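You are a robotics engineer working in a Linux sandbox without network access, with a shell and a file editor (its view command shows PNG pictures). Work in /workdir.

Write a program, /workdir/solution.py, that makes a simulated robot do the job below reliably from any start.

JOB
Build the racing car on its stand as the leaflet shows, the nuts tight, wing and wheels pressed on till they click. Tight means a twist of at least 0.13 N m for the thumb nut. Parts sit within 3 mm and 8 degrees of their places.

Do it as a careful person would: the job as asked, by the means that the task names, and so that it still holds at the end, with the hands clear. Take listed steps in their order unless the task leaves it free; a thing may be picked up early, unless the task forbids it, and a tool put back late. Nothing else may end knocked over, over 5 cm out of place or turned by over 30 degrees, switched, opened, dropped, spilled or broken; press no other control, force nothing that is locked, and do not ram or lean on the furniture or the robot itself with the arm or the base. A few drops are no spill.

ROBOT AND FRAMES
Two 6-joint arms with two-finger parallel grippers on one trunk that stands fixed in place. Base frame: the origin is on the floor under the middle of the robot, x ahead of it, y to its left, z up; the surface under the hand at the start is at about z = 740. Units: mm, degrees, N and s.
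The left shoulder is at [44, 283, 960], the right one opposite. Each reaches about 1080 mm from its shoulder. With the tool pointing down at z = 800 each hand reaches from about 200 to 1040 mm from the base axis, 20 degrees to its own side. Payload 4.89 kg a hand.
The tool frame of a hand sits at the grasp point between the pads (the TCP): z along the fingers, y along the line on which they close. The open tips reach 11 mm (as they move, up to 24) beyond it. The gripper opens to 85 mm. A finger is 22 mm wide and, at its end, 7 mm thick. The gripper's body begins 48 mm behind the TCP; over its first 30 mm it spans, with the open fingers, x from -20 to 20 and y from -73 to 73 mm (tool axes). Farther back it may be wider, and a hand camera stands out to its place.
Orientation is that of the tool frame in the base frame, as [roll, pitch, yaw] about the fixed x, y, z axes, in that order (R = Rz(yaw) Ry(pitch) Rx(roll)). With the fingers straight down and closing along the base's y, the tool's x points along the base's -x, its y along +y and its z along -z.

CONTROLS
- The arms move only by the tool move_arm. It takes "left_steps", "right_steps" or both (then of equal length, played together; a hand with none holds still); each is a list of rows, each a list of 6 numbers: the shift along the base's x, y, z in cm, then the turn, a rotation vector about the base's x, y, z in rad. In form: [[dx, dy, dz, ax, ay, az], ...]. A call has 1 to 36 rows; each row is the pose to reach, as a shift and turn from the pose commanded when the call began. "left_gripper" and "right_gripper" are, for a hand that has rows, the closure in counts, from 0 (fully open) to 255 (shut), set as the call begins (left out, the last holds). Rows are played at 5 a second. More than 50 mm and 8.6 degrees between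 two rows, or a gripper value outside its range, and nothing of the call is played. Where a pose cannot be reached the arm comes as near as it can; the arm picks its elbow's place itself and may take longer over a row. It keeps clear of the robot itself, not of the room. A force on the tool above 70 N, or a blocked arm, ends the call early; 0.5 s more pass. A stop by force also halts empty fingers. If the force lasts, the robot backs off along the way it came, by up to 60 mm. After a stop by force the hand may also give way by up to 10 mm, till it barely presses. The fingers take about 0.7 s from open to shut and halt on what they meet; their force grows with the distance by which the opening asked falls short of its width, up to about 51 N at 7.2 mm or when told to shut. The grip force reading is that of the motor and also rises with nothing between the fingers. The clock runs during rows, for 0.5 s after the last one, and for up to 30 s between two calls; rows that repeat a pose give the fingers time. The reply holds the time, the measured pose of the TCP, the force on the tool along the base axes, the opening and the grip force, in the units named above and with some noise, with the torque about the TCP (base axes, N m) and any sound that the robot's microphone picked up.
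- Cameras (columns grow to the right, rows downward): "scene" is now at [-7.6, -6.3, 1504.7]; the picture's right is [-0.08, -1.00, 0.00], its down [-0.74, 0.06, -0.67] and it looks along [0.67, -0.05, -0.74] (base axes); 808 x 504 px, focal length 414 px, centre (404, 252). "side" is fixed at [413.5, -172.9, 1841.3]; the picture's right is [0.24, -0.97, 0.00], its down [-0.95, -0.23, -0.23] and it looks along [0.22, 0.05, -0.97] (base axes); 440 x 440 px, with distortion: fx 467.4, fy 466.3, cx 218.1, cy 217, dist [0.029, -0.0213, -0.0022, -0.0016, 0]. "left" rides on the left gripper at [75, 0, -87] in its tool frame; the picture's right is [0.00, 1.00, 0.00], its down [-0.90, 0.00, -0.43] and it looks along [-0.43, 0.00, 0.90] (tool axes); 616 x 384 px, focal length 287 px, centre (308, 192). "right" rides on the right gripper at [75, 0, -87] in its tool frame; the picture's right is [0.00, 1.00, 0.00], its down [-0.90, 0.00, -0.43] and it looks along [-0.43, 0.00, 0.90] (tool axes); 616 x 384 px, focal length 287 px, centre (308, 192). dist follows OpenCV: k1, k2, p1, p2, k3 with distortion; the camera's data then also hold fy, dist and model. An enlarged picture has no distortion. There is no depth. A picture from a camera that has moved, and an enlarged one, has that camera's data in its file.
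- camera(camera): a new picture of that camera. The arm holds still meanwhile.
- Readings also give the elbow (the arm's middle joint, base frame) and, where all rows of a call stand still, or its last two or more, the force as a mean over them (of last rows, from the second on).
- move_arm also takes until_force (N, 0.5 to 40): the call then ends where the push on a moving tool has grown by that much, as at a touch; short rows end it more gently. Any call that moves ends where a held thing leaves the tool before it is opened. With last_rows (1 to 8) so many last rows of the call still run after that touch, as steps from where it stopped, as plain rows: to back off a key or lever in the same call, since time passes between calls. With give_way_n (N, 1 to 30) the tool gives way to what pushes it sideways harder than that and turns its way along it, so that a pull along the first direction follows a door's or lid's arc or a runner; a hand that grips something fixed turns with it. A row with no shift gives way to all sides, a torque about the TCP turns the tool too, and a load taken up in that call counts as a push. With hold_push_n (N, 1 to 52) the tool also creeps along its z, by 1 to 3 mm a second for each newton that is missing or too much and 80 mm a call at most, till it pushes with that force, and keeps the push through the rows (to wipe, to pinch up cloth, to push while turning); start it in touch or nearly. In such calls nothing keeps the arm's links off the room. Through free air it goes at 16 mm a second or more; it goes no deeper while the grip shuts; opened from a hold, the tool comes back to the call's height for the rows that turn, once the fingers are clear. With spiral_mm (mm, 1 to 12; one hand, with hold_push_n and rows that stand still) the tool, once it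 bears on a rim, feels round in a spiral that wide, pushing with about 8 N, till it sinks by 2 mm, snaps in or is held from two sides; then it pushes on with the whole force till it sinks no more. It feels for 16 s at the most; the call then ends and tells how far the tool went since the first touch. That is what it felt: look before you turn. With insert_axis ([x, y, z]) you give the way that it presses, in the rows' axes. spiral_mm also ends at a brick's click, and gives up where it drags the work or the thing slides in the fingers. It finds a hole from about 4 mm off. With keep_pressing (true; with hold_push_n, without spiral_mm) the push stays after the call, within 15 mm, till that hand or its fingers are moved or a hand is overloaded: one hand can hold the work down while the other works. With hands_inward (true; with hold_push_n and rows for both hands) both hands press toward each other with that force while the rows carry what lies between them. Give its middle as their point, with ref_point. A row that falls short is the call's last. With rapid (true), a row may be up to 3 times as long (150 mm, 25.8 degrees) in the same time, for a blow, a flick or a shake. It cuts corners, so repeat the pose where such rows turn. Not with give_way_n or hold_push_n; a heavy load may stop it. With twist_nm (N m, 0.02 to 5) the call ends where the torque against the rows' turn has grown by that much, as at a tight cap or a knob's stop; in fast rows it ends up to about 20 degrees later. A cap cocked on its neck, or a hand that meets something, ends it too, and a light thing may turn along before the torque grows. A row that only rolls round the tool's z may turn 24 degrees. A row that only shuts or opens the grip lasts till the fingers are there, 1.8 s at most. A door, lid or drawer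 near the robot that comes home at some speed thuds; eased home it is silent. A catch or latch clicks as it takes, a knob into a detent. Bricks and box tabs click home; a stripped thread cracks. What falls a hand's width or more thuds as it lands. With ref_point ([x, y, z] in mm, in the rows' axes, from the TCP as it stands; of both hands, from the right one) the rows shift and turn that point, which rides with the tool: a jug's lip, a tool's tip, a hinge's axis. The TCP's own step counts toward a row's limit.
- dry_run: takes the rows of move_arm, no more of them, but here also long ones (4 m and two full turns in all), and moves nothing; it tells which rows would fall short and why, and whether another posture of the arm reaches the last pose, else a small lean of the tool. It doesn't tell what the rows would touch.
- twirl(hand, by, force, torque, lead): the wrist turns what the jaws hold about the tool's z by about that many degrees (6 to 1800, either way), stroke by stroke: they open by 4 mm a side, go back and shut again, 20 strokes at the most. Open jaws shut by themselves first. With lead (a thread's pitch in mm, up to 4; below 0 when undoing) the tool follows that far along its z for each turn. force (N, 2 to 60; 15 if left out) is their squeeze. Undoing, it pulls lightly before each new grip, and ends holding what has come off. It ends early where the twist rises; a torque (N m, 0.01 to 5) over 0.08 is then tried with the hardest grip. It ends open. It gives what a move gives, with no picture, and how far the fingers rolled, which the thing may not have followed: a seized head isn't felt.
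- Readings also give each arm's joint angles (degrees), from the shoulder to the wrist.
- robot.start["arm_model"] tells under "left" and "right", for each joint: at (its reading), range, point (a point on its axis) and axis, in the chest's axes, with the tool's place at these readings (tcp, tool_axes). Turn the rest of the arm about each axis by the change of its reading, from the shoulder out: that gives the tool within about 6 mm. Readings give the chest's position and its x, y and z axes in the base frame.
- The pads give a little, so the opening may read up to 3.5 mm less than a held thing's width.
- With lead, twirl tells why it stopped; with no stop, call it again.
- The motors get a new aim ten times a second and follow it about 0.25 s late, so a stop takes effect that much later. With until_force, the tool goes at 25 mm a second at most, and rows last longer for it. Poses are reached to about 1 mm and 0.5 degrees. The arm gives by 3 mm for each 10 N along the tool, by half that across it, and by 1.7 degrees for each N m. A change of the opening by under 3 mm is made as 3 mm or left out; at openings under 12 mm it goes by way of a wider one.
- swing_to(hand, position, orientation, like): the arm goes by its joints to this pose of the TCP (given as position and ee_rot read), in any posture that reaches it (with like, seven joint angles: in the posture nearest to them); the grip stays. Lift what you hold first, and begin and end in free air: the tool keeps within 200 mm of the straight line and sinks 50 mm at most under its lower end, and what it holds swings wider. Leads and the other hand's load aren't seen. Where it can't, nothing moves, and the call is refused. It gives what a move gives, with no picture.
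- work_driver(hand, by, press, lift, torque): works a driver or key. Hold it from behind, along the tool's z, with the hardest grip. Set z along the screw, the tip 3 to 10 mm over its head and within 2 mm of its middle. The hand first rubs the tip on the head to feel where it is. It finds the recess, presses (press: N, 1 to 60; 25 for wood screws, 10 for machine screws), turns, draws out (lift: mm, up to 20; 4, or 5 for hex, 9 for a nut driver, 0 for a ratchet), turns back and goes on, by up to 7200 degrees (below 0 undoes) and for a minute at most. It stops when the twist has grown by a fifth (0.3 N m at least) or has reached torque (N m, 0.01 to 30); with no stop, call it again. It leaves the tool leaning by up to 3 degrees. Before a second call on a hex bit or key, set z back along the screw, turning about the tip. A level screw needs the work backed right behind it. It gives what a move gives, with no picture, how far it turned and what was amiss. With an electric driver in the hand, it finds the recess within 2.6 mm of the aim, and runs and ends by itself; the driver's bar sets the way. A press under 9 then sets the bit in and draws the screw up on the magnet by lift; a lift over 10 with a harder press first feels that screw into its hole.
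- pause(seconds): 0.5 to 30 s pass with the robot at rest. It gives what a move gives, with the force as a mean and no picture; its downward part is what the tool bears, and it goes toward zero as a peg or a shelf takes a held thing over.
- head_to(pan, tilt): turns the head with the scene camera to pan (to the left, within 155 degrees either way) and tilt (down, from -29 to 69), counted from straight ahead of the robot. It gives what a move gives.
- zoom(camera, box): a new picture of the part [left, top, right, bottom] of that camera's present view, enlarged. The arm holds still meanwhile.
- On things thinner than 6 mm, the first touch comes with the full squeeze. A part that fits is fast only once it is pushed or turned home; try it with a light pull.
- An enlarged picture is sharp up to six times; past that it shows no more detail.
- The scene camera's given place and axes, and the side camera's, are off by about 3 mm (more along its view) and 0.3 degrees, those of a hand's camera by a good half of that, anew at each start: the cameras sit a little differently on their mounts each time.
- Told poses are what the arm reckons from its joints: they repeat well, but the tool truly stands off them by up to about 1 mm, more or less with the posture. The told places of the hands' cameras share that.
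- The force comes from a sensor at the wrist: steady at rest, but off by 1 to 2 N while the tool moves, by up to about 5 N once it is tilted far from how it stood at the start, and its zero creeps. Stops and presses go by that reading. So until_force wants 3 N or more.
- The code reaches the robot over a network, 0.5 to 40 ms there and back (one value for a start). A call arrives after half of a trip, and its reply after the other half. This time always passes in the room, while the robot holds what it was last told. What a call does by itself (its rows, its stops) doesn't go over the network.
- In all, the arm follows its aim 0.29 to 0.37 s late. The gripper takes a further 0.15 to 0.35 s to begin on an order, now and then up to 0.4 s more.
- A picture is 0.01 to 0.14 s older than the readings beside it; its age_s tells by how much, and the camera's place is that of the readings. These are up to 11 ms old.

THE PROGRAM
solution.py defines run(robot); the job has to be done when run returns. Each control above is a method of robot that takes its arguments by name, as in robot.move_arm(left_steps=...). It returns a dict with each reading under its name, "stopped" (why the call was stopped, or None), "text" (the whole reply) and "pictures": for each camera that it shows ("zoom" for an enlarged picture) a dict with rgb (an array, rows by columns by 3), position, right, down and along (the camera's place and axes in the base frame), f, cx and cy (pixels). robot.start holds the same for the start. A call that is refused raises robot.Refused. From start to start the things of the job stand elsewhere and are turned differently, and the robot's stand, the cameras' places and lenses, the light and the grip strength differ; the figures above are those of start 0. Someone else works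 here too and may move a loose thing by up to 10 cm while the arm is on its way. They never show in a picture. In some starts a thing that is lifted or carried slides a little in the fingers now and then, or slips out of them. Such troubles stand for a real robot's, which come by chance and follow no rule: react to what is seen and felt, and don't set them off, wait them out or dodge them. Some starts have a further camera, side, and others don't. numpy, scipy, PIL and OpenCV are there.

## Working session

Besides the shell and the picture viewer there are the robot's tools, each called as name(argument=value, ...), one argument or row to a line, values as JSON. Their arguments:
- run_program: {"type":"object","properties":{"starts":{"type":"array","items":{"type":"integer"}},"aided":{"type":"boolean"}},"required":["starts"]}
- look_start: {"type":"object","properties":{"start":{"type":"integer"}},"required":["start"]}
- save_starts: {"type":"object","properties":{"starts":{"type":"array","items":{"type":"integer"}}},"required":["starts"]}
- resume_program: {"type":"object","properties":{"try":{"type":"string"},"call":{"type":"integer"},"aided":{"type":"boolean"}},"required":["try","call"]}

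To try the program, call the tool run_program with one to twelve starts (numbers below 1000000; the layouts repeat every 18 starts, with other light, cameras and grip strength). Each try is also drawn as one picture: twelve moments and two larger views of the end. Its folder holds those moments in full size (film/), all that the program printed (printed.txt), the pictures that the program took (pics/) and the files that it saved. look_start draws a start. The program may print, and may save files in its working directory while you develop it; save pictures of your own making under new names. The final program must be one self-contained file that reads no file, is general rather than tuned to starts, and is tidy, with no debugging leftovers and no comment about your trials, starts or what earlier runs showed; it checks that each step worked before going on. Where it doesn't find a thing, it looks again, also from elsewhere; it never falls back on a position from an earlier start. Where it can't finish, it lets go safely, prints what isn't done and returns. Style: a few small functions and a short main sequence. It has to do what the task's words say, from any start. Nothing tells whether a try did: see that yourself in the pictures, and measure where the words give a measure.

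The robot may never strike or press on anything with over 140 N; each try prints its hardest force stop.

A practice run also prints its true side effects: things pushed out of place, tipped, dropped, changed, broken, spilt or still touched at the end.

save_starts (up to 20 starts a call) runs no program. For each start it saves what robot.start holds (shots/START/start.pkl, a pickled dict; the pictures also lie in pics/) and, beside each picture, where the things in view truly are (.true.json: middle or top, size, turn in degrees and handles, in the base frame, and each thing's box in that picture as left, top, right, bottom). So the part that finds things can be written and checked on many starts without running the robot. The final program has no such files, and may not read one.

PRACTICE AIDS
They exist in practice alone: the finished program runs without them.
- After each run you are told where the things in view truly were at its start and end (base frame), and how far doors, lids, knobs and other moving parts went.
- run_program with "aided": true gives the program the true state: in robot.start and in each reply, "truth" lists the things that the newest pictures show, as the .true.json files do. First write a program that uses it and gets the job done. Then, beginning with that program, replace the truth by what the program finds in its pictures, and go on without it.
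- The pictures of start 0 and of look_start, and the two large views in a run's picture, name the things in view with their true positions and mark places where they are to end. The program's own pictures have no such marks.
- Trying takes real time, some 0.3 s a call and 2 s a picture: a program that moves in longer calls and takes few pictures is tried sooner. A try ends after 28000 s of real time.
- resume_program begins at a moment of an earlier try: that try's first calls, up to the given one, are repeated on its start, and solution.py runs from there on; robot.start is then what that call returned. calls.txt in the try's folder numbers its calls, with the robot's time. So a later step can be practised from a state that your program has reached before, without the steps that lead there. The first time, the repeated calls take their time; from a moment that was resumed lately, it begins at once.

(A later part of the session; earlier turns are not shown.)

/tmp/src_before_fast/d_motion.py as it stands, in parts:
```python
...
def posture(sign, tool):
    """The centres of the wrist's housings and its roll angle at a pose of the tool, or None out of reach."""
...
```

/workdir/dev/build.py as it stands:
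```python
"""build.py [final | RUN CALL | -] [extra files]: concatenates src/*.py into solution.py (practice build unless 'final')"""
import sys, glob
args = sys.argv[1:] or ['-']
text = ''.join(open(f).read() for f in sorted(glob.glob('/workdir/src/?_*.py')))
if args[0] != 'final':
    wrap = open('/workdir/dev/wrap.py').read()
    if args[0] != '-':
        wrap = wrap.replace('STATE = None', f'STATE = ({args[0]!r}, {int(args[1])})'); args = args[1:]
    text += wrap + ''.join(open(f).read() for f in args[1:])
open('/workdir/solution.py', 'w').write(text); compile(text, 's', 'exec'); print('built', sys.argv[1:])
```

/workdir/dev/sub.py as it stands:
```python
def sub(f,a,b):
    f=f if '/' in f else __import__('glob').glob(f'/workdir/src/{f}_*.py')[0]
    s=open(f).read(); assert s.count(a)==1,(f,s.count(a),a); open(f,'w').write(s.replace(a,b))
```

```bash
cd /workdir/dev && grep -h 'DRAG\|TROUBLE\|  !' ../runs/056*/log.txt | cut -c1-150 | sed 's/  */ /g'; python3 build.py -
```

```text
[97 151s] DRAGGED thumb nut wanted [-42.29 15.39 0. ] got [-38.67 12.24 -0. ] True
[113 181s] DRAGGED motor wanted [45. 0. 0.] got [43.27 -0.11 0. ] True
[127 208s] DRAGGED receiver wanted [-42.29 -15.39 0. ] got [-41.26 -15.09 0. ] True
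[142 236s] DRAGGED bumper wanted [42.29 15.39 0. ] got [40.68 15.35 0. ] True
[157 267s] DRAGGED strap wanted [-42.29 -15.39 0. ] got [-43.31 -16.48 0. ] True
[174 306s] DRAGGED battery wanted [-34.47 28.93 0. ] got [-33.45 30.58 -0. ] True
[174 306s] TROUBLE Stopped because experiment over. Not done: controller, receiver, servo, motor, battery, strap, thumb nut, thumb nut, aerial, wing, 
[89 143s] DRAG TROUBLE thumb nut the left arm met something
[113 185s] DRAGGED motor wanted [-34.47 -28.93 0. ] got [-33.86 -28.4 -0. ] True
[128 218s] DRAGGED receiver wanted [-34.47 -28.93 0. ] got [-35.12 -29.49 0. ] True
[142 247s] DRAGGED bumper wanted [-34.47 -28.93 0. ] got [-34.89 -29.69 -0. ] True
[156 274s] DRAGGED strap wanted [22.5 38.97 0. ] got [21.26 38.99 0. ] True
[173 310s] DRAGGED battery wanted [-7.81 44.32 0. ] got [13.75 -7.88 0. ] True
[173 310s] TROUBLE Stopped because experiment over. Not done: controller, receiver, servo, motor, battery, strap, thumb nut, thumb nut, aerial, wing, 
built ['-']
```

run_program(
  starts=[112,113,114,115,116,117],
)

```text
start 112: the program ran to its end; ended at 1550 s after 708 calls; force stops 0; side effects: none; picture: runs/057_start112/film.png
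truly, at the start (base frame, mm): car battery middle [867.0, 178.0, 751.0], turned 83.0 degrees; finned controller middle [781.0, -102.0, 751.0], turned -162.0 degrees; steering servo middle [652.0, -87.0, 757.0], turned -113.0 degrees; car motor middle [732.0, -82.0, 753.0], turned -97.0 degrees; battery strap middle [684.0, 187.0, 747.0], turned 114.0 degrees; front bumper middle [534.0, 150.0, 748.0], turned -33.0 degrees; aerial tube middle [755.0, -222.0, 808.0], turned -128.0 degrees; racing wheel middle [658.0, 347.0, 776.0], turned 0.0 degrees; racing wheel middle [657.0, 279.0, 776.0], turned 180.0 degrees; racing wheel middle [742.0, 347.0, 776.0], turned 0.0 degrees; racing wheel middle [741.0, 279.0, 776.0], turned 180.0 degrees; thumb nut middle [823.0, -236.0, 746.0], turned -101.0 degrees; thumb nut middle [474.0, -216.0, 746.0], turned 57.0 degrees; rear wing middle [904.0, -32.0, 750.0], turned -95.0 degrees; aerial block middle [755.0, -222.0, 751.0], turned -128.0 degrees; propeller duct middle [695.0, -342.0, 754.0], turned -90.0 degrees
truly, at the end (base frame, mm): car battery middle [755.0, 84.0, 794.0], turned 91.0 degrees; finned controller middle [797.0, 35.0, 794.0], turned -89.0 degrees; small receiver middle [757.0, 35.0, 792.0], turned -89.0 degrees; steering servo middle [710.0, 34.0, 800.0], turned -89.0 degrees; car motor middle [838.0, 61.0, 798.0], turned -89.0 degrees; battery strap middle [754.0, 84.0, 812.0], turned 91.0 degrees; front bumper middle [640.0, 58.0, 791.0], turned -89.0 degrees; aerial tube middle [838.0, 24.0, 843.0], turned -111.0 degrees; racing wheel middle [867.0, 130.0, 796.0], turned 1.0 degrees; racing wheel middle [669.0, -10.0, 796.0], turned -179.0 degrees; racing wheel middle [667.0, 128.0, 796.0],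 turned 1.0 degrees; racing wheel middle [869.0, -7.0, 796.0], turned -179.0 degrees; thumb nut middle [813.0, 85.0, 815.0], turned -138.0 degrees; thumb nut middle [695.0, 83.0, 815.0], turned 66.0 degrees; rear wing middle [898.0, 62.0, 840.0], turned -89.0 degrees; brown mailer right front ear middle [598.0, 699.0, 741.0], turned to -0.0 degrees (shut 90.0, open 0.0)
truly, parts that move: brown mailer right front ear turns from 90 (shut) to 0 (open) degrees: -0 at the start, -0 to -0 on the way, -0 at the end
Setback: the fingers missed the thumb nut.
The car is built.

start 113: the program ran to its end; ended at 1418 s after 641 calls; force stops 0; side effects: none; picture: runs/057_start113/film.png
truly, at the start (base frame, mm): car battery middle [838.0, 287.0, 751.0], turned 166.0 degrees; finned controller middle [618.0, -190.0, 751.0], turned -141.0 degrees; small receiver middle [474.0, -239.0, 749.0], turned -66.0 degrees; steering servo middle [551.0, -292.0, 757.0], turned 96.0 degrees; car motor middle [617.0, -126.0, 753.0], turned 138.0 degrees; battery strap middle [676.0, 310.0, 747.0], turned -76.0 degrees; front bumper middle [605.0, 80.0, 748.0], turned -177.0 degrees; aerial tube middle [701.0, -280.0, 808.0], turned -94.0 degrees; racing wheel middle [480.0, 274.0, 776.0], turned -17.0 degrees; racing wheel middle [460.0, 209.0, 776.0], turned 163.0 degrees; racing wheel middle [561.0, 249.0, 776.0], turned -17.0 degrees; racing wheel middle [541.0, 184.0, 776.0], turned 163.0 degrees; thumb nut middle [780.0, -47.0, 746.0], turned -168.0 degrees; thumb nut middle [407.0, -107.0, 746.0], turned -42.0 degrees; rear wing middle [701.0, -180.0, 750.0], turned 99.0 degrees; wheel board middle [510.0, 229.0, 746.0], turned -107.0 degrees
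truly, at the end (base frame, mm): car battery middle [653.0, 34.0, 794.0], turned 91.0 degrees; finned controller middle [696.0, -14.0, 794.0], turned -89.0 degrees; small receiver middle [656.0, -15.0, 792.0], turned -89.0 degrees; steering servo middle [609.0, -16.0, 800.0], turned -89.0 degrees; car motor middle [737.0, 11.0, 798.0], turned 91.0 degrees; battery strap middle [653.0, 34.0, 812.0], turned -89.0 degrees; front bumper middle [540.0, 8.0, 791.0], turned -89.0 degrees; aerial tube middle [737.0, -26.0, 843.0], turned -73.0 degrees; racing wheel middle [767.0, 80.0, 796.0], turned -180.0 degrees; racing wheel middle [568.0, -60.0, 796.0], turned -179.0 degrees; racing wheel middle [567.0, 78.0, 796.0], turned 1.0 degrees; racing wheel middle [768.0, -58.0, 796.0], turned 1.0 degrees; thumb nut middle [594.0, 33.0, 815.0], turned -180.0 degrees; thumb nut middle [712.0, 35.0, 815.0], turned -37.0 degrees; rear wing middle [797.0, 12.0, 840.0], turned -89.0 degrees; brown mailer right front ear middle [498.0, 649.0, 741.0], turned to -0.0 degrees (shut 90.0, open 0.0)
truly, parts that move: brown mailer right front ear turns from 90 (shut) to 0 (open) degrees: -0 at the start, -0 to -0 on the way, -0 at the end
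Setback: the fingers missed the strap.
Setback: the left arm finds no free way.
The car is built.

start 114: the program ran to its end; ended at 1539 s after 732 calls; force stops 0; side effects: none; picture: runs/057_start114/film.png
truly, at the start (base frame, mm): car battery middle [923.0, 290.0, 751.0], turned 144.0 degrees; finned controller middle [518.0, -209.0, 751.0], turned -124.0 degrees; small receiver middle [614.0, -204.0, 749.0], turned 103.0 degrees; steering servo middle [718.0, -152.0, 757.0], turned -115.0 degrees; car motor middle [767.0, 35.0, 753.0], turned 42.0 degrees; battery strap middle [793.0, 219.0, 747.0], turned 150.0 degrees; front bumper middle [613.0, -134.0, 748.0], turned -153.0 degrees; aerial tube middle [782.0, -338.0, 808.0], turned -93.0 degrees; racing wheel middle [531.0, 193.0, 776.0], turned -4.0 degrees; racing wheel middle [527.0, 125.0, 776.0], turned 176.0 degrees; racing wheel middle [615.0, 188.0, 776.0], turned -4.0 degrees; racing wheel middle [611.0, 120.0, 776.0], turned 176.0 degrees; thumb nut middle [671.0, -34.0, 746.0], turned 174.0 degrees; thumb nut middle [999.0, -289.0, 746.0], turned 115.0 degrees; rear wing middle [803.0, -242.0, 750.0], turned 89.0 degrees; mended receiver middle [740.0, 416.0, 752.0], turned -86.0 degrees
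truly, at the end (base frame, mm): car battery middle [753.0, -16.0, 794.0], turned 89.0 degrees; finned controller middle [795.0, -65.0, 794.0], turned -91.0 degrees; small receiver middle [755.0, -64.0, 792.0], turned -91.0 degrees; steering servo middle [708.0, -64.0, 800.0], turned -90.0 degrees; car motor middle [837.0, -41.0, 798.0], turned 89.0 degrees; battery strap middle [753.0, -16.0, 812.0], turned 89.0 degrees; front bumper middle [642.0, -45.0, 795.0], turned -91.0 degrees; aerial tube middle [836.0, -78.0, 843.0], turned -73.0 degrees; racing wheel middle [868.0, 27.0, 796.0], turned -1.0 degrees; racing wheel middle [527.0, 125.0, 776.0], turned 176.0 degrees; racing wheel middle [616.0, 188.0, 776.0], turned -4.0 degrees; racing wheel middle [866.0, -110.0, 796.0], turned 179.0 degrees; thumb nut middle [695.0, -15.0, 815.0], turned 160.0 degrees; thumb nut middle [813.0, -17.0, 815.0], turned 121.0 degrees; rear wing middle [897.0, -42.0, 840.0], turned -91.0 degrees; car chassis middle [764.0, -40.0, 810.0], turned -91.0 degrees
truly, parts that move: brown mailer right front ear turns from 90 (shut) to 0 (open) degrees: -0 at the start, -0 to -0 on the way, -0 at the end; brown mailer front wall turns from 90 (shut) to 0 (open) degrees: 0 at the start, 0 to 0 on the way, 0 at the end
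Setback: the fingers missed the thumb nut.
Setback: the left arm cannot reach that far.
Setback: the left arm cannot reach that far.
Setback: the left arm cannot reach that far.
Setback: the left arm cannot reach that far.
Setback: the left arm cannot reach that far.
Setback: the left arm cannot reach that far.
Setback: the left arm cannot reach that far.
Setback: the left arm cannot reach that far.
Stopped because the left arm cannot reach that far. Not done: wheel, wheel, wheel.
Setback: the left arm cannot reach that far.
Setback: the left arm cannot reach that far.
Setback: the left arm cannot reach that far.
Setback: the left arm cannot reach that far.
Setback: the left arm cannot reach that far.
Setback: the left arm cannot reach that far.
Setback: the left arm cannot reach that far.
Setback: the left arm cannot reach that far.

start 115: the program ran to its end; ended at 1298 s after 645 calls; force stops 0; side effects: none; picture: runs/057_start115/film.png
truly, at the start (base frame, mm): car battery middle [623.0, 29.0, 751.0], turned -1.0 degrees; finned controller middle [748.0, -11.0, 751.0], turned 79.0 degrees; small receiver middle [692.0, -245.0, 749.0], turned -70.0 degrees; steering servo middle [623.0, -190.0, 757.0], turned -117.0 degrees; car motor middle [788.0, 48.0, 753.0], turned 155.0 degrees; battery strap middle [668.0, 240.0, 747.0], turned -179.0 degrees; front bumper middle [513.0, -70.0, 748.0], turned -16.0 degrees; aerial tube middle [624.0, -375.0, 808.0], turned -103.0 degrees; racing wheel middle [403.0, 89.0, 776.0], turned 25.0 degrees; racing wheel middle [432.0, 28.0, 776.0], turned -155.0 degrees; racing wheel middle [479.0, 125.0, 776.0], turned 25.0 degrees; racing wheel middle [508.0, 64.0, 776.0], turned -155.0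 degrees; thumb nut middle [646.0, -298.0, 746.0], turned -85.0 degrees; thumb nut middle [524.0, -220.0, 746.0], turned 127.0 degrees; rear wing middle [781.0, -258.0, 750.0], turned -108.0 degrees; propeller duct middle [595.0, -492.0, 754.0], turned -90.0 degrees
truly, at the end (base frame, mm): car battery middle [654.0, -66.0, 794.0], turned 90.0 degrees; finned controller middle [696.0, -115.0, 794.0], turned 90.0 degrees; small receiver middle [656.0, -115.0, 792.0], turned -90.0 degrees; steering servo middle [609.0, -115.0, 800.0], turned -90.0 degrees; car motor middle [738.0, -90.0, 798.0], turned 89.0 degrees; battery strap middle [654.0, -66.0, 812.0], turned -90.0 degrees; front bumper middle [537.0, -82.0, 798.0], turned 90.0 degrees; aerial tube middle [737.0, -127.0, 843.0], turned -73.0 degrees; racing wheel middle [568.0, -21.0, 796.0], turned 1.0 degrees; racing wheel middle [768.0, -159.0, 796.0], turned 180.0 degrees; racing wheel middle [768.0, -21.0, 796.0], turned 0.0 degrees; racing wheel middle [568.0, -158.0, 796.0], turned 180.0 degrees; thumb nut middle [713.0, -66.0, 815.0], turned -76.0 degrees; thumb nut middle [595.0, -65.0, 815.0], turned 123.0 degrees; rear wing middle [798.0, -90.0, 840.0], turned -90.0 degrees; brown mailer right front ear middle [498.0, 549.0, 741.0], turned to -0.0 degrees (shut 90.0, open 0.0)
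truly, parts that move: brown mailer right front ear turns from 90 (shut) to 0 (open) degrees: -0 at the start, -0 to -0 on the way, -0 at the end
Stopped because not every part has stayed in its place. Not done: bumper.

start 116: the program ran to its end; ended at 1219 s after 554 calls; force stops 0; side effects: none; picture: runs/057_start116/film.png
truly, at the start (base frame, mm): car battery middle [731.0, 342.0, 751.0], turned -8.0 degrees; finned controller middle [692.0, 237.0, 751.0], turned -126.0 degrees; small receiver middle [647.0, 32.0, 749.0], turned -89.0 degrees; steering servo middle [390.0, 123.0, 757.0], turned -82.0 degrees; car motor middle [564.0, -14.0, 753.0], turned -169.0 degrees; battery strap middle [823.0, 406.0, 747.0], turned 12.0 degrees; front bumper middle [480.0, 39.0, 748.0], turned -100.0 degrees; aerial tube middle [676.0, -78.0, 808.0], turned -125.0 degrees; racing wheel middle [474.0, 278.0, 776.0], turned 26.0 degrees; racing wheel middle [504.0, 217.0, 776.0], turned -154.0 degrees; racing wheel middle [550.0, 315.0, 776.0], turned 26.0 degrees; racing wheel middle [580.0, 253.0, 776.0], turned -154.0 degrees; thumb nut middle [526.0, 33.0, 746.0], turned 115.0 degrees; thumb nut middle [550.0, -99.0, 746.0], turned 109.0 degrees; rear wing middle [748.0, -172.0, 750.0], turned 87.0 degrees; mended receiver middle [590.0, 566.0, 752.0], turned -86.0 degrees
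truly, at the end (base frame, mm): car battery middle [603.0, 134.0, 794.0], turned -89.0 degrees; finned controller middle [646.0, 86.0, 794.0], turned -89.0 degrees; small receiver middle [606.0, 85.0, 792.0], turned -89.0 degrees; steering servo middle [559.0, 84.0, 800.0], turned -89.0 degrees; car motor middle [688.0, 111.0, 797.0], turned -88.0 degrees; battery strap middle [603.0, 134.0, 812.0], turned 91.0 degrees; front bumper middle [490.0, 109.0, 791.0], turned -88.0 degrees; aerial tube middle [687.0, 74.0, 843.0], turned -129.0 degrees; racing wheel middle [517.0, 178.0, 796.0], turned 1.0 degrees; racing wheel middle [719.0, 43.0, 796.0], turned -179.0 degrees; racing wheel middle [717.0, 180.0, 796.0], turned -179.0 degrees; racing wheel middle [519.0, 40.0, 796.0], turned -180.0 degrees; thumb nut middle [662.0, 135.0, 815.0], turned -15.0 degrees; thumb nut middle [544.0, 133.0, 815.0], turned 131.0 degrees; rear wing middle [748.0, 112.0, 840.0], turned -89.0 degrees; propeller duct middle [545.0, -408.0, 754.0], turned -90.0 degrees
The car is built.

start 117: the program ran to its end; ended at 1425 s after 636 calls; force stops 0; side effects: none; picture: runs/057_start117/film.png
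truly, at the start (base frame, mm): car battery middle [634.0, 350.0, 751.0], turned -84.0 degrees; finned controller middle [666.0, -203.0, 751.0], turned 9.0 degrees; small receiver middle [722.0, -176.0, 749.0], turned -61.0 degrees; steering servo middle [559.0, -96.0, 757.0], turned 177.0 degrees; car motor middle [570.0, -3.0, 753.0], turned -84.0 degrees; battery strap middle [775.0, 267.0, 747.0], turned -154.0 degrees; front bumper middle [577.0, -286.0, 748.0], turned -22.0 degrees; aerial tube middle [699.0, -279.0, 808.0], turned -77.0 degrees; racing wheel middle [586.0, 262.0, 776.0], turned -1.0 degrees; racing wheel middle [586.0, 194.0, 776.0], turned 180.0 degrees; racing wheel middle [670.0, 261.0, 776.0], turned -1.0 degrees; racing wheel middle [670.0, 193.0, 776.0], turned 180.0 degrees; thumb nut middle [649.0, -76.0, 746.0], turned -154.0 degrees; thumb nut middle [845.0, -260.0, 746.0], turned -74.0 degrees; rear wing middle [767.0, -83.0, 750.0], turned -24.0 degrees; aerial block middle [699.0, -279.0, 751.0], turned -77.0 degrees
truly, at the end (base frame, mm): car battery middle [703.0, 34.0, 794.0], turned -89.0 degrees; finned controller middle [745.0, -15.0, 794.0], turned 91.0 degrees; small receiver middle [705.0, -15.0, 792.0], turned -89.0 degrees; steering servo middle [658.0, -16.0, 800.0], turned -89.0 degrees; car motor middle [786.0, 11.0, 798.0], turned -90.0 degrees; battery strap middle [703.0, 34.0, 812.0], turned -89.0 degrees; front bumper middle [589.0, 8.0, 791.0], turned -90.0 degrees; aerial tube middle [786.0, -26.0, 843.0], turned -55.0 degrees; racing wheel middle [816.0, 80.0, 796.0], turned -179.0 degrees; racing wheel middle [618.0, -60.0, 796.0], turned 1.0 degrees; racing wheel middle [616.0, 78.0, 796.0],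 turned 1.0 degrees; racing wheel middle [818.0, -57.0, 796.0], turned -179.0 degrees; thumb nut middle [643.0, 33.0, 815.0], turned -82.0 degrees; thumb nut middle [761.0, 35.0, 815.0], turned -53.0 degrees; rear wing middle [847.0, 12.0, 840.0], turned -89.0 degrees; brown mailer right front ear middle [548.0, 649.0, 741.0], turned to -0.0 degrees (shut 90.0, open 0.0)
truly, parts that move: brown mailer right front ear turns from 90 (shut) to 0 (open) degrees: -0 at the start, -0 to -0 on the way, -0 at the end
Setback: the left arm finds no free way.
Setback: the wing slipped out of the fingers.
The car is built.
```

```bash
cd /workdir/dev
for s in 114 115; do echo == $s; awk '/STATE 10/{f=1} f' ../runs/057_start$s/log.txt | grep -v 'last look\|  hold\|picked' | cut -c1-165 | sed 's/  */ /g' | head -75; done
```

```text
== 114
[624 1344s] STATE 10
[629 1356s] car right [-2.01 -0.29 0.22 -0.01 0.03 0.34] 0.62
[639 1372s] car right [ 0.26 -0.13 -0.11 -0.02 0.03 0.15] 0.63
[639 1372s] plan bumper seat ('left', 0, 0, array([ -0. , -45.5, 12. ]), array([ 640., -41., 784., -180.])) 0.5s
[651 1397s] car left [-0.03 0.46 -0.24 0.01 0. 0.4 ] 0.69
[655 1403s] left 24.56 [-0.6 -0.27 0. ]
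[656 1405s] left 22.66 [-0.7 -0.27 0. ]
[660 1407s] car left [ 0.09 0.99 -0.34 0.03 0.04 0.48] 0.66
[664 1414s] left 17.44 [ 0.39 -0.28 0. ]
[669 1419s] car left [-0.05 0.64 0.21 0.01 0.04 0.42] 0.66
[669 1419s] bump 312 0.91 [ 0.01 -0.05 0.68]
[669 1419s] SEAT bumper True 3 0.87 [-0. -0. -0.6 -0.3 0. 0.7] 
[669 1419s] STATE 11
[669 1419s] plan wheel seat ('right', 0, 0, array([-0., -7., -9.]), array([ 868., -107., 797., 0.])) 0.9s
[681 1444s] car right [ 0.07 -0.04 -0.32 -0. -0.01 0.56] 0.62
[684 1451s] left 4.12 [ 0.33 0. -0.57]
[689 1464s] feel False goal-pose [-0.54 -0.14 -1.08] F [-0.4 -0.3 2.4]
[690 1465s] sq r [ 867.8 -117.2 807.8] F[-0.01 -0.81 0. ] l [737.9 -17.3 846.7] F[-1.03 2.5 5.93]
[691 1466s] sq r [ 868.2 -116.1 807.7] F[ 0.84 -3.9 -0.52] l [737.9 -17.9 846.5] F[-3.12 6.28 13.9 ]
[692 1468s] sq r [ 868.5 -115.9 807.7] F[ -0.16 -12.09 0.03] l [737.8 -18. 846.5] F[-2.96 8.33 19.62]
[693 1469s] sq r [ 868.1 -115.4 807.5] F[ 0.5 -19.3 -0.17] l [737.9 -18.1 846.4] F[-5.45 13.74 27.13]
[694 1470s] ! move_arm ['heard: snap']
[694 1470s] sq r [ 868.5 -114.5 807.7] F[ -1.44 -27.95 -0.42] l [737.8 -18.2 846.3] F[-5.35 16.61 34.29]
[702 1481s] car right [ 0.52 -0.36 -0.49 -0. -0.05 0.85] 0.66
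[702 1481s] SEAT wheel True 3 0.59 [-0.2 -0.7 -1. 0.3 -3. -0.2] 
[702 1481s] STATE 12
[702 1481s] plan wheel seat ('left', 0, 0, array([-0., -7., -9.]), array([ 867., 28., 796., -179.])) 1.0s
[714 1504s] car left [-0.13 -0.32 -0.54 0. 0.01 0.92] 0.64
[719 1513s] left 3.72 [-0.2 0. -0.11]
[724 1526s] feel True goal-pose [ 0.14 0.64 -0.89] F [-0.3 -1.2 0.9]
[725 1527s] sq l [866.9 37.8 807.2] F[ 0.52 2. -0.17] r [737.1 -17.6 846.3] F[-1.65 -1.95 3.99]
[726 1529s] sq l [867.8 36.2 807.3] F[ 3.63 4.84 -1.23] r [737.1 -17.2 846.1] F[-2.46 -4.78 11.42]
[727 1530s] sq l [868.4 35.2 807.3] F[ 0.88 11.51 0.39] r [737.1 -16.7 846.1] F[-4. -8.07 18.72]
[728 1531s] sq l [868.5 34.2 807.3] F[-1.24 17.65 -0.04] r [737.2 -16.4 846.2] F[ -3.46 -11.16 24.66]
[729 1532s] ! move_arm ['heard: snap']
[729 1532s] sq l [868.5 33.3 807.3] F[-1.66 25.22 -0.76] r [737.3 -16.3 846.2] F[ -5.83 -14.49 32.47]
[732 1539s] TROUBLE Setback: the left arm cannot reach that far. ['fit', 'let_go', 'withdraw', 'draw_back', 'move', 'line']
[732 1539s] TROUBLE Setback: the left arm cannot reach that far. ['recover', 'draw_back', 'move', 'line']
[732 1539s] TROUBLE Setback: the left arm cannot reach that far. ['recover', 'draw_back', 'move', 'line']
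[732 1539s] TROUBLE Setback: the left arm cannot reach that far. ['recover', 'draw_back', 'move', 'line']
[732 1539s] TROUBLE Setback: the left arm cannot reach that far. ['recover', 'draw_back', 'move', 'line']
[732 1539s] TROUBLE Setback: the left arm cannot reach that far. ['recover', 'draw_back', 'move', 'line']
[732 1539s] TROUBLE Setback: the left arm cannot reach that far. ['recover', 'draw_back', 'move', 'line']
[732 1539s] TROUBLE Setback: the left arm cannot reach that far. ['recover', 'draw_back', 'move', 'line']
[732 1539s] TROUBLE Stopped because the left arm cannot reach that far. Not done: wheel, wheel, wheel. ['persist']
[732 1539s] TROUBLE Setback: the left arm cannot reach that far. ['stand_back', 'recover', 'draw_back', 'move', 'line']
[732 1539s] TROUBLE Setback: the left arm cannot reach that far. ['recover', 'draw_back', 'move', 'line']
[732 1539s] TROUBLE Setback: the left arm cannot reach that far. ['recover', 'draw_back', 'move', 'line']
[732 1539s] TROUBLE Setback: the left arm cannot reach that far. ['recover', 'draw_back', 'move', 'line']
[732 1539s] TROUBLE Setback: the left arm cannot reach that far. ['recover', 'draw_back', 'move', 'line']
[732 1539s] TROUBLE Setback: the left arm cannot reach that far. ['recover', 'draw_back', 'move', 'line']
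[732 1539s] TROUBLE Setback: the left arm cannot reach that far. ['recover', 'draw_back', 'move', 'line']
[732 1539s] TROUBLE Setback: the left arm cannot reach that far. ['recover', 'draw_back', 'move', 'line']
[732 1539s] END real 2280 cpu 129
== 115
[328 818s] STATE 10
[332 826s] car right [-4.33 -0.2 0.55 -0. 0.01 0.49] 0.57
[342 843s] car right [-1.51 0.29 0.24 0. 0.03 -0.2 ] 0.59
[352 859s] car right [-1.37 0.38 0.19 0.01 0.02 -0.36] 0.59
[362 874s] car right [-0.23 0.47 0.21 -0.01 0.01 -0.14] 0.61
[362 874s] plan bumper seat ('right', 15, 15, array([ -0. , -44.5, 10.3]), array([539., -89., 784., -0.])) 1.6s
[373 895s] car right [-0.18 0.14 0.12 -0.01 0. -0.08] 0.65
[375 898s] left 24.49 [-0.15 0.17 0. ]
[376 900s] left 17.69 [-0.15 0.08 0. ]
[381 905s] car right [-0.21 -0.23 0.2 -0.01 0.02 0.1 ] 0.61
[381 905s] bump 396 0.77 [0.29 0.74 0.53]
[381 905s] SEAT bumper True 3 0.72 [ 0.4 0.6 -0.2 -0.1 -0.5 0.5] 
[381 905s] STATE 11
[381 905s] plan wheel seat ('right', 0, 0, array([-0., -7., -9.]), array([ 767., -157., 797., 0.])) 1.6s
[392 925s] car right [-0.16 0.28 0.3 -0.01 0.01 0.1 ] 0.62
[394 930s] left 12.1 [ 1.09 0. -0.11]
[398 933s] car right [ 0.15 -0.15 0.03 -0. -0.01 0.95] 0.59
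[400 938s] left 13.79 [ 0.64 0. -0.34]
[404 940s] car right [ 0.01 -0.01 0.21 -0.01 0. 0.92] 0.54
[406 945s] left 14.0 [ 1.03 0. -0.13]
[410 948s] car right [ 0.26 -0.14 0.07 -0.01 0. 0.9 ] 0.61
[415 955s] left 14.21 [ 0.98 0. -0.72]
[419 958s] car right [ 0.1 -0.04 0.08 -0.01 0. 1. ] 0.59
[423 965s] left 13.53 [ 0.35 0. -0.31]
[427 967s] car right [ 0.41 -0.26 -0.07 -0.01 0. 0.95] 0.57
[429 972s] left 14.05 [ 1.2 0. -0.49]
[433 975s] car right [ 0.11 -0.39 0.08 -0.01 -0. 1.09] 0.57
[435 980s] left 13.28 [ 0.32 0. -0.29]
[439 982s] car right [-0.02 -0.28 0.11 -0.01 0.01 1.08] 0.65
[441 987s] left 13.67 [ 0.61 0. -0.25]
[445 990s] car right [ 0.31 -0.21 0.2 -0.01 -0. 1.06] 0.66
[450 997s] left 14.63 [ 1.48 0. -0.58]
[454 1000s] car right [ 0.23 -0.24 0.17 -0.01 0.01 1.04] 0.58
[456 1005s] left 13.12 [ 0.21 0. -0.45]
[460 1007s] car right [ 0.36 -0.09 0.14 -0.01 0.01 1. ] 0.61
[465 1015s] left 15.9 [2.74 0. 0.17]
[469 1017s] car right [ 0.31 -0.08 0.06 -0. 0.01 1.04] 0.64
[471 1022s] left 14.05 [ 0.72 0. -0.74]
[475 1024s] car right [ 0.32 -0.23 -0.18 -0.01 0.01 1.09] 0.62
[480 1032s] left 13.27 [-0. 0. 0.09]
[484 1035s] car right [ 0.29 0.1 -0.05 -0. 0.01 1. ] 0.64
[487 1040s] left 15.74 [ 2.24 0. -0.91]
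[491 1042s] car right [ 0.49 -0.11 -0.1 -0.01 0.01 1.03] 0.60
[493 1048s] left 3.58 [ 0.15 0. -0.4 ]
[497 1059s] feel True goal-pose [ 0.13 -0.12 -1.38] F [0.1 1.4 1.6]
[498 1060s] sq r [ 768.5 -164.6 807.4] F[ 0.33 -2.13 0.29] l [637.2 -66.9 847.1] F[-2.16 3.15 6.41]
[499 1062s] sq r [ 768.6 -164.3 807.5] F[ 0.37 -8.75 0.34] l [637.1 -67. 847. ] F[-1.69 6.38 12.23]
[500 1063s] sq r [ 768.6 -163.7 807.5] F[ 0.24 -13.98 0.48] l [637.1 -67.1 847. ] F[-3.78 9.87 20.25]
[501 1064s] ! move_arm ['heard: snap']
[501 1064s] sq r [ 768.7 -163. 807.3] F[ -0.48 -21.7 0.54] l [637.1 -67.2 846.9] F[-5.51 13.42 26.8 ]
[509 1072s] car right [ 1.34 -0.59 0.28 0. 0.01 0.09] 0.63
[509 1072s] SEAT wheel True 3 0.59 [-0.2 -0.7 -1.3 0.5 -2.9 -0.3] 
[509 1072s] STATE 12
[509 1072s] plan wheel seat ('left', 0, 0, array([-0., -7., -9.]), array([ 768., -23., 797., -180.])) 1.4s
[521 1094s] car left [ 1.91 -0.42 0.26 0.01 0.01 -0.12] 0.66
[523 1101s] left 4.17 [ 0.01 0. -0.16]
[528 1113s] feel False goal-pose [ 0.22 0.18 -0.32] F [ 1. 0.5 -0.1]
[529 1114s] sq l [769.3 -13.8 807.9] F[ 0.14 1.68 -0.1 ] r [639. -65.9 846.4] F[-1.74 -2.41 6.63]
[530 1115s] sq l [769.7 -14.7 807.8] F[ 1.23 7.23 -0.24] r [639.3 -65. 846.4] F[-1.97 -5.18 13.19]
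[531 1116s] sq l [769.8 -15.8 807.9] F[ 1.23 12.01 -0.01] r [639.3 -64.9 846.3] F[-3.4 -9.12 21.59]
[532 1118s] ! move_arm ['heard: snap']
[532 1118s] sq l [770. -16.6 807.8] F[-3.32 20.7 1.92] r [639.3 -64.8 846.3] F[ -4.7 -12.53 28.19]
[540 1126s] car left [ 2.13 0.38 0.29 0.01 -0. -0.82] 0.64
[540 1126s] SEAT wheel True 3 0.54 [ 0.2 -1. -0.9 0. 2.5 0.3] 
[540 1126s] STATE 13
[540 1126s] plan wheel seat ('right', 0, 0, array([ 0., 0., -9.]), array([ 568., -156., 797., -1.])) 0.6s
[552 1148s] car right [ 1.44 -0.4 0.42 -0.01 -0.01 -0.9 ] 0.62
[554 1153s] left 12.91 [-0.23 0. -0.72]
[558 1156s] car right [ 1.63 -0.51 0.27 -0. -0.01 -0.9 ] 0.62
[562 1164s] left 3.7 [ 0.1 0. -1.08]
[567 1177s] feel False goal-pose [-0.17 -0.15 -1.11] F [0.6 0.6 3.6]
[568 1178s] sq r [ 567.9 -158.8 807.7] F[-0.02 -0.7 -0.39] l [671.3 -66.8 847.1] F[-2.23 3.4 6.07]
[569 1179s] sq r [ 567.6 -157.9 807.7] F[ 0.4 -8.7 -0.3] l [671.4 -67.2 847. ] F[-2.28 7.26 13.73]
[570 1180s] sq r [ 568. -157.6 807.5] F[ -0.92 -15.58 0.07] l [671. -67.3 847.1] F[-4.15 10.71 19.79]
[571 1182s] ! move_arm ['heard: snap']
```

```bash
cd /workdir/dev && cat > /tmp/e3.py <<'EOF'
from sub import sub
sub('d','''        if all(postures) and np.abs(np.diff([p[1] for p in [before or postures[0], *postures]])).max() < 90:
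            return poses
''','''        if count * abs(roll) < 0 or abs(roll) < 0.2:
            return poses
        if all(postures) and np.abs(np.diff([p[1] for p in [before or postures[0], *postures]])).max() < 90:
            return poses
''')
sub('d','''        postures = [posture(sign, pose) for pose in poses]
        before = posture(sign, start)
        if count * abs(roll) < 0 or abs(roll) < 0.2:
            return poses
''','''        if abs(roll) < 0.2:
            return poses
        before, *postures = (posture(sign, pose) for pose in (start, *poses))
''')
sub('d','''"""Poses on the line to the goal, with the wrist rolling the way that its range allows; None out of reach."""''','''"""Poses on the line to the goal, with the wrist rolling the way that its range allows; None if neither does."""''')
EOF
PYTHONPATH=.:$PYTHONPATH python3 /tmp/e3.py && python3 build.py - && grep -B4 -A3 'no free way' ../runs/057_start11[37]/log.txt | cut -c22-230 | sed 's/  */ /g'; tail -3 ../runs/057_start116/calls.txt | cut -c1-100; grep 'STATE 15\|STATE 11' ../runs/057*/log.txt
```

```text
built ['-']
log.txt-[410 988s] STATE 9
log.txt-[410 988s] plan wing seat ('left', 0, 0, array([0. , 0. , 6.5]), array([791., 12., 830., 1.])) 1.4s
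log.txt-[415 1004s] last look wing True 0.72 [0.5 0.1] 
log.txt-[419 1012s] picked wing 10.0
log.txt:[419 1012s] TROUBLE Setback: the left arm finds no free way. ['fit', 'insert', 'travel', 'route']
log.txt-[423 1018s] hold 0.72 [-0.09 0.05 0.19 -0.11 -0.73 0.13]
log.txt-[425 1022s] feel True goal-pose [ 0.61 0.18 -1.71] F [ 0.5 -0.6 1. ]
log.txt-[433 1035s] confirm wing 0 True 0.77 v2 [466.7 -29.7 740. 180. ] moved [0.3 0. ] 

log.txt-[282 769s] STATE 9
log.txt-[282 769s] plan wing seat ('left', 0, 0, array([0. , 0. , 6.5]), array([840., 9., 831., 0.])) 0.3s
log.txt-[286 781s] last look wing True 0.68 [1.6 0.2] 
log.txt-[290 789s] picked wing 10.4
log.txt:[290 789s] TROUBLE Setback: the left arm finds no free way. ['fit', 'insert', 'travel', 'route']
log.txt-[292 792s] ! move_arm ['stopped in row 6 (left hand): the held thing left the tool; the commanded pose is now the measured one']
log.txt-[292 792s] TROUBLE Setback: the wing slipped out of the fingers. ['recover', 'put_down', 'travel', 'follow', 'check_load']
log.txt-[296 801s] confirm bumper 0 True 0.80 v1 [ 578. -286.3 740. 68. ] moved [0.3 0. ] 
552 1214.1 s pause
553 1214.1 s zoom
554 1218.7 s move_arm
../runs/057_start112/log.txt:[535 1244s] STATE 11
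../runs/057_start112/log.txt:[696 1525s] STATE 15
../runs/057_start113/log.txt:[501 1158s] STATE 11
../runs/057_start113/log.txt:[630 1393s] STATE 15
../runs/057_start114/log.txt:[669 1419s] STATE 11
../runs/057_start115/log.txt:[381 905s] STATE 11
../runs/057_start115/log.txt:[614 1248s] STATE 15
../runs/057_start116/log.txt:[407 968s] STATE 11
../runs/057_start116/log.txt:[542 1194s] STATE 15
../runs/057_start117/log.txt:[466 1131s] STATE 11
../runs/057_start117/log.txt:[625 1401s] STATE 15
```

look_start(
  start=0,
)

```text
t: 0.0
left_position: [614.8, 220.2, 1076.1]
left_ee_rot: [180.0, 0.0, -180.0]
left_contact_force: [0.0, 0.0, 0.0]
left_wrist_torque: [0.0, 0.0, 0.0]
left_opening: 85.1
left_grip_force: 0.1
left_joint angles: [6.7, 11.8, 0.0, 86.8, 98.5, 90.0, 6.7]
left_elbow: [145.0, 403.0, 1376.0]
right_position: [682.2, -404.9, 1022.5]
right_ee_rot: [-180.0, 0.0, -180.0]
right_contact_force: [0.0, 0.0, 0.0]
right_wrist_torque: [0.0, 0.0, 0.0]
right_opening: 85.1
right_grip_force: 0.1
right_joint angles: [-11.0, 17.6, 0.0, 87.2, 104.9, 90.0, -11.0]
right_elbow: [188.0, -438.1, 1365.0]
chest position: [0.0, -0.0, 960.0]
chest axes: [[1.0, 0.0, 0.0], [0.0, 1.0, 0.0], [0.0, 0.0, 1.0]]
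head pan, tilt: [-4.6, 48.1]
pictures: runs/058_start0/pics/000_scene.png, runs/058_start0/pics/000_right.png, runs/058_start0/pics/000_left.png, runs/058_start0/pics/000_side.png
```

```bash
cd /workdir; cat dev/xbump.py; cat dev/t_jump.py
```

```text
# ---- experiment: the bumper alone
def _run(robot):
    bench = Bench(robot); persist(bench, find_car); persist(bench, lambda b: survey(b, 0))
    if not [t for t in bench.loose if t.kind is bumper]: return
    persist(bench, fit, *STEPS[10])
_hook('let_go', lambda r, b, t, bench, hand: _p('RELEASE', [(t['name'][-6:], t['centre'], t['tilt']) for n in (-3, -2, -1) for t in _S.log[n][2]['truth'] if t['name'] in ('car chassis', 'front bumper')]))
import pickle,glob,sys,numpy as np
def show(run,n,before=3,after=1):
    L=pickle.load(open(glob.glob(f'/workdir/runs/{run}*/log.pkl')[0],'rb')); print('==',run,n)
    for k in range(n-before,n+after+1):
        name,a,r=L[k]; T={t['name'].split()[-1]:t for t in r.get('truth') or []}
        if 'left_position' not in r: print(k,name); continue
        c=np.array(T['chassis']['centre']) if 'chassis' in T else np.zeros(3)
        f=lambda v:'/'.join(f'{x:.0f}' for x in v); g=lambda v:'/'.join(f'{x:.1f}' for x in v)
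        s=''
        for h in('left','right'):
            p=np.array(r[h+'_position'])
            if np.linalg.norm(p-c)<200: s+=f" {h[0].upper()}{len(a.get(h+'_steps',[]))} {g(p)} F{f(r[h+'_contact_force'])} o{r[h+'_opening']:.0f}"
        print(k,name[:2],s,'| c',f(c),T.get('chassis',{}).get('yaw'),T.get('chassis',{}).get('tilt'),'b',f(np.array(T['bumper']['centre'])-c) if 'bumper' in T else '',T.get('bumper',{}).get('yaw'),T.get('bumper',{}).get('tilt'),r.get('heard') or '')
if __name__=='__main__':
    for x in sys.argv[1:]:
        run,n,*m=x.split('@'); show(run,int(n),*map(int,m))
```

```bash
cd /workdir/dev && grep 'bump \|STATE 1[1-5]\|snap\|UNSEAT\|SEAT bump' ../runs/057_start115/log.txt | tail -22 | cut -c1-120; cat pic.py; grep -n 'zoom\|camera' ../runs/057_start115/calls.txt | tail -32 | awk '{printf "%s ", $1}'; echo; ls ../runs/057_start115/pics | wc -l
```

```text
[314 802s]    ! move_arm ['heard: snap']
[381 905s]   bump 396 0.77 [0.29 0.74 0.53]
[381 905s] SEAT bumper True 3 0.72 [ 0.4  0.6 -0.2 -0.1 -0.5  0.5] 
[381 905s] STATE 11
[501 1064s]    ! move_arm ['heard: snap']
[509 1072s] STATE 12
[532 1118s]    ! move_arm ['heard: snap']
[540 1126s] STATE 13
[571 1182s]    ! move_arm ['heard: snap']
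[579 1190s]   bump 261 0.37 [-2.02  1.52  0.3 ]
[579 1190s] STATE 14
[606 1238s]    ! move_arm ['heard: snap']
[614 1248s]   bump 277 0.12 [ 2.48  0.27 -1.41]
[614 1248s] STATE 15
[638 1287s]   bump 484 0.46 [-0.48  0.12  0.23]
[644 1295s] SEAT bumper False 10 0.46 [-2.2  0.3  5.2  0.5 -1.2  0.5] 
[644 1295s] UNSEATED ['bumper']
"""pic.py RUN COLS SCALE n1 n2 ...: the logged pictures of these calls"""
import sys,pickle,glob,cv2,numpy as np
L=pickle.load(open(glob.glob(f'/workdir/runs/{sys.argv[1]}*/log.pkl')[0],'rb')); ims=[]; s=float(sys.argv[3]); c=int(sys.argv[2])
for n in map(int,sys.argv[4:]):
    while not L[n][2]['pictures']: n-=1
    p=list(L[n][2]['pictures'].values())[0]; im=cv2.imdecode(np.frombuffer(p['rgb'],np.uint8),1)[...,::-1]
    im=cv2.resize(((im/255.)**.7*255).astype(np.uint8),(int(616*s),int(384*s)),interpolation=cv2.INTER_AREA); cv2.putText(im,str(n),(3,14),0,.5,(0,255,255),1); ims.append(im)
while len(ims)%c: ims.append(ims[0]*0)
cv2.imwrite('/tmp/a.png',np.vstack([np.hstack(ims[k:k+c]) for k in range(0,len(ims),c)]))
475:475 483:483 484:484 490:490 491:491 508:508 509:509 513:513 520:520 521:521 539:539 540:540 544:544 551:551 552:552 557:557 558:558 578:578 579:579 583:583 590:590 591:591 613:613 614:614 618:618 628:628 631:631 634:634 637:637 638:638 641:641 644:644 
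306
```

```bash
cd /workdir && ls runs/057_start115/pics | tail -12 | tr '\n' ' '; ls runs/057_start115/ runs/057_start115/film; cd dev; python3 pic.py 057_start115 3 0.7 380 381 508 539 551 557 578 590 638
```

```text
682_zoom.json 682_zoom.png 685_zoom.json 685_zoom.png 688_right.json 688_right.png 689_zoom.json 689_zoom.png 692_zoom.json 692_zoom.png 695_zoom.json 695_zoom.png runs/057_start115/:
calls.txt
film
film.png
log.pkl
log.txt
pics
printed.txt
solution.py
states.pkl

runs/057_start115/film:
00_0s.png
01_31s.png
02_93s.png
03_123s.png
04_156s.png
05_219s.png
06_309s.png
07_529s.png
08_817s.png
09_961s.png
10_1122s.png
11_1298s.png
```

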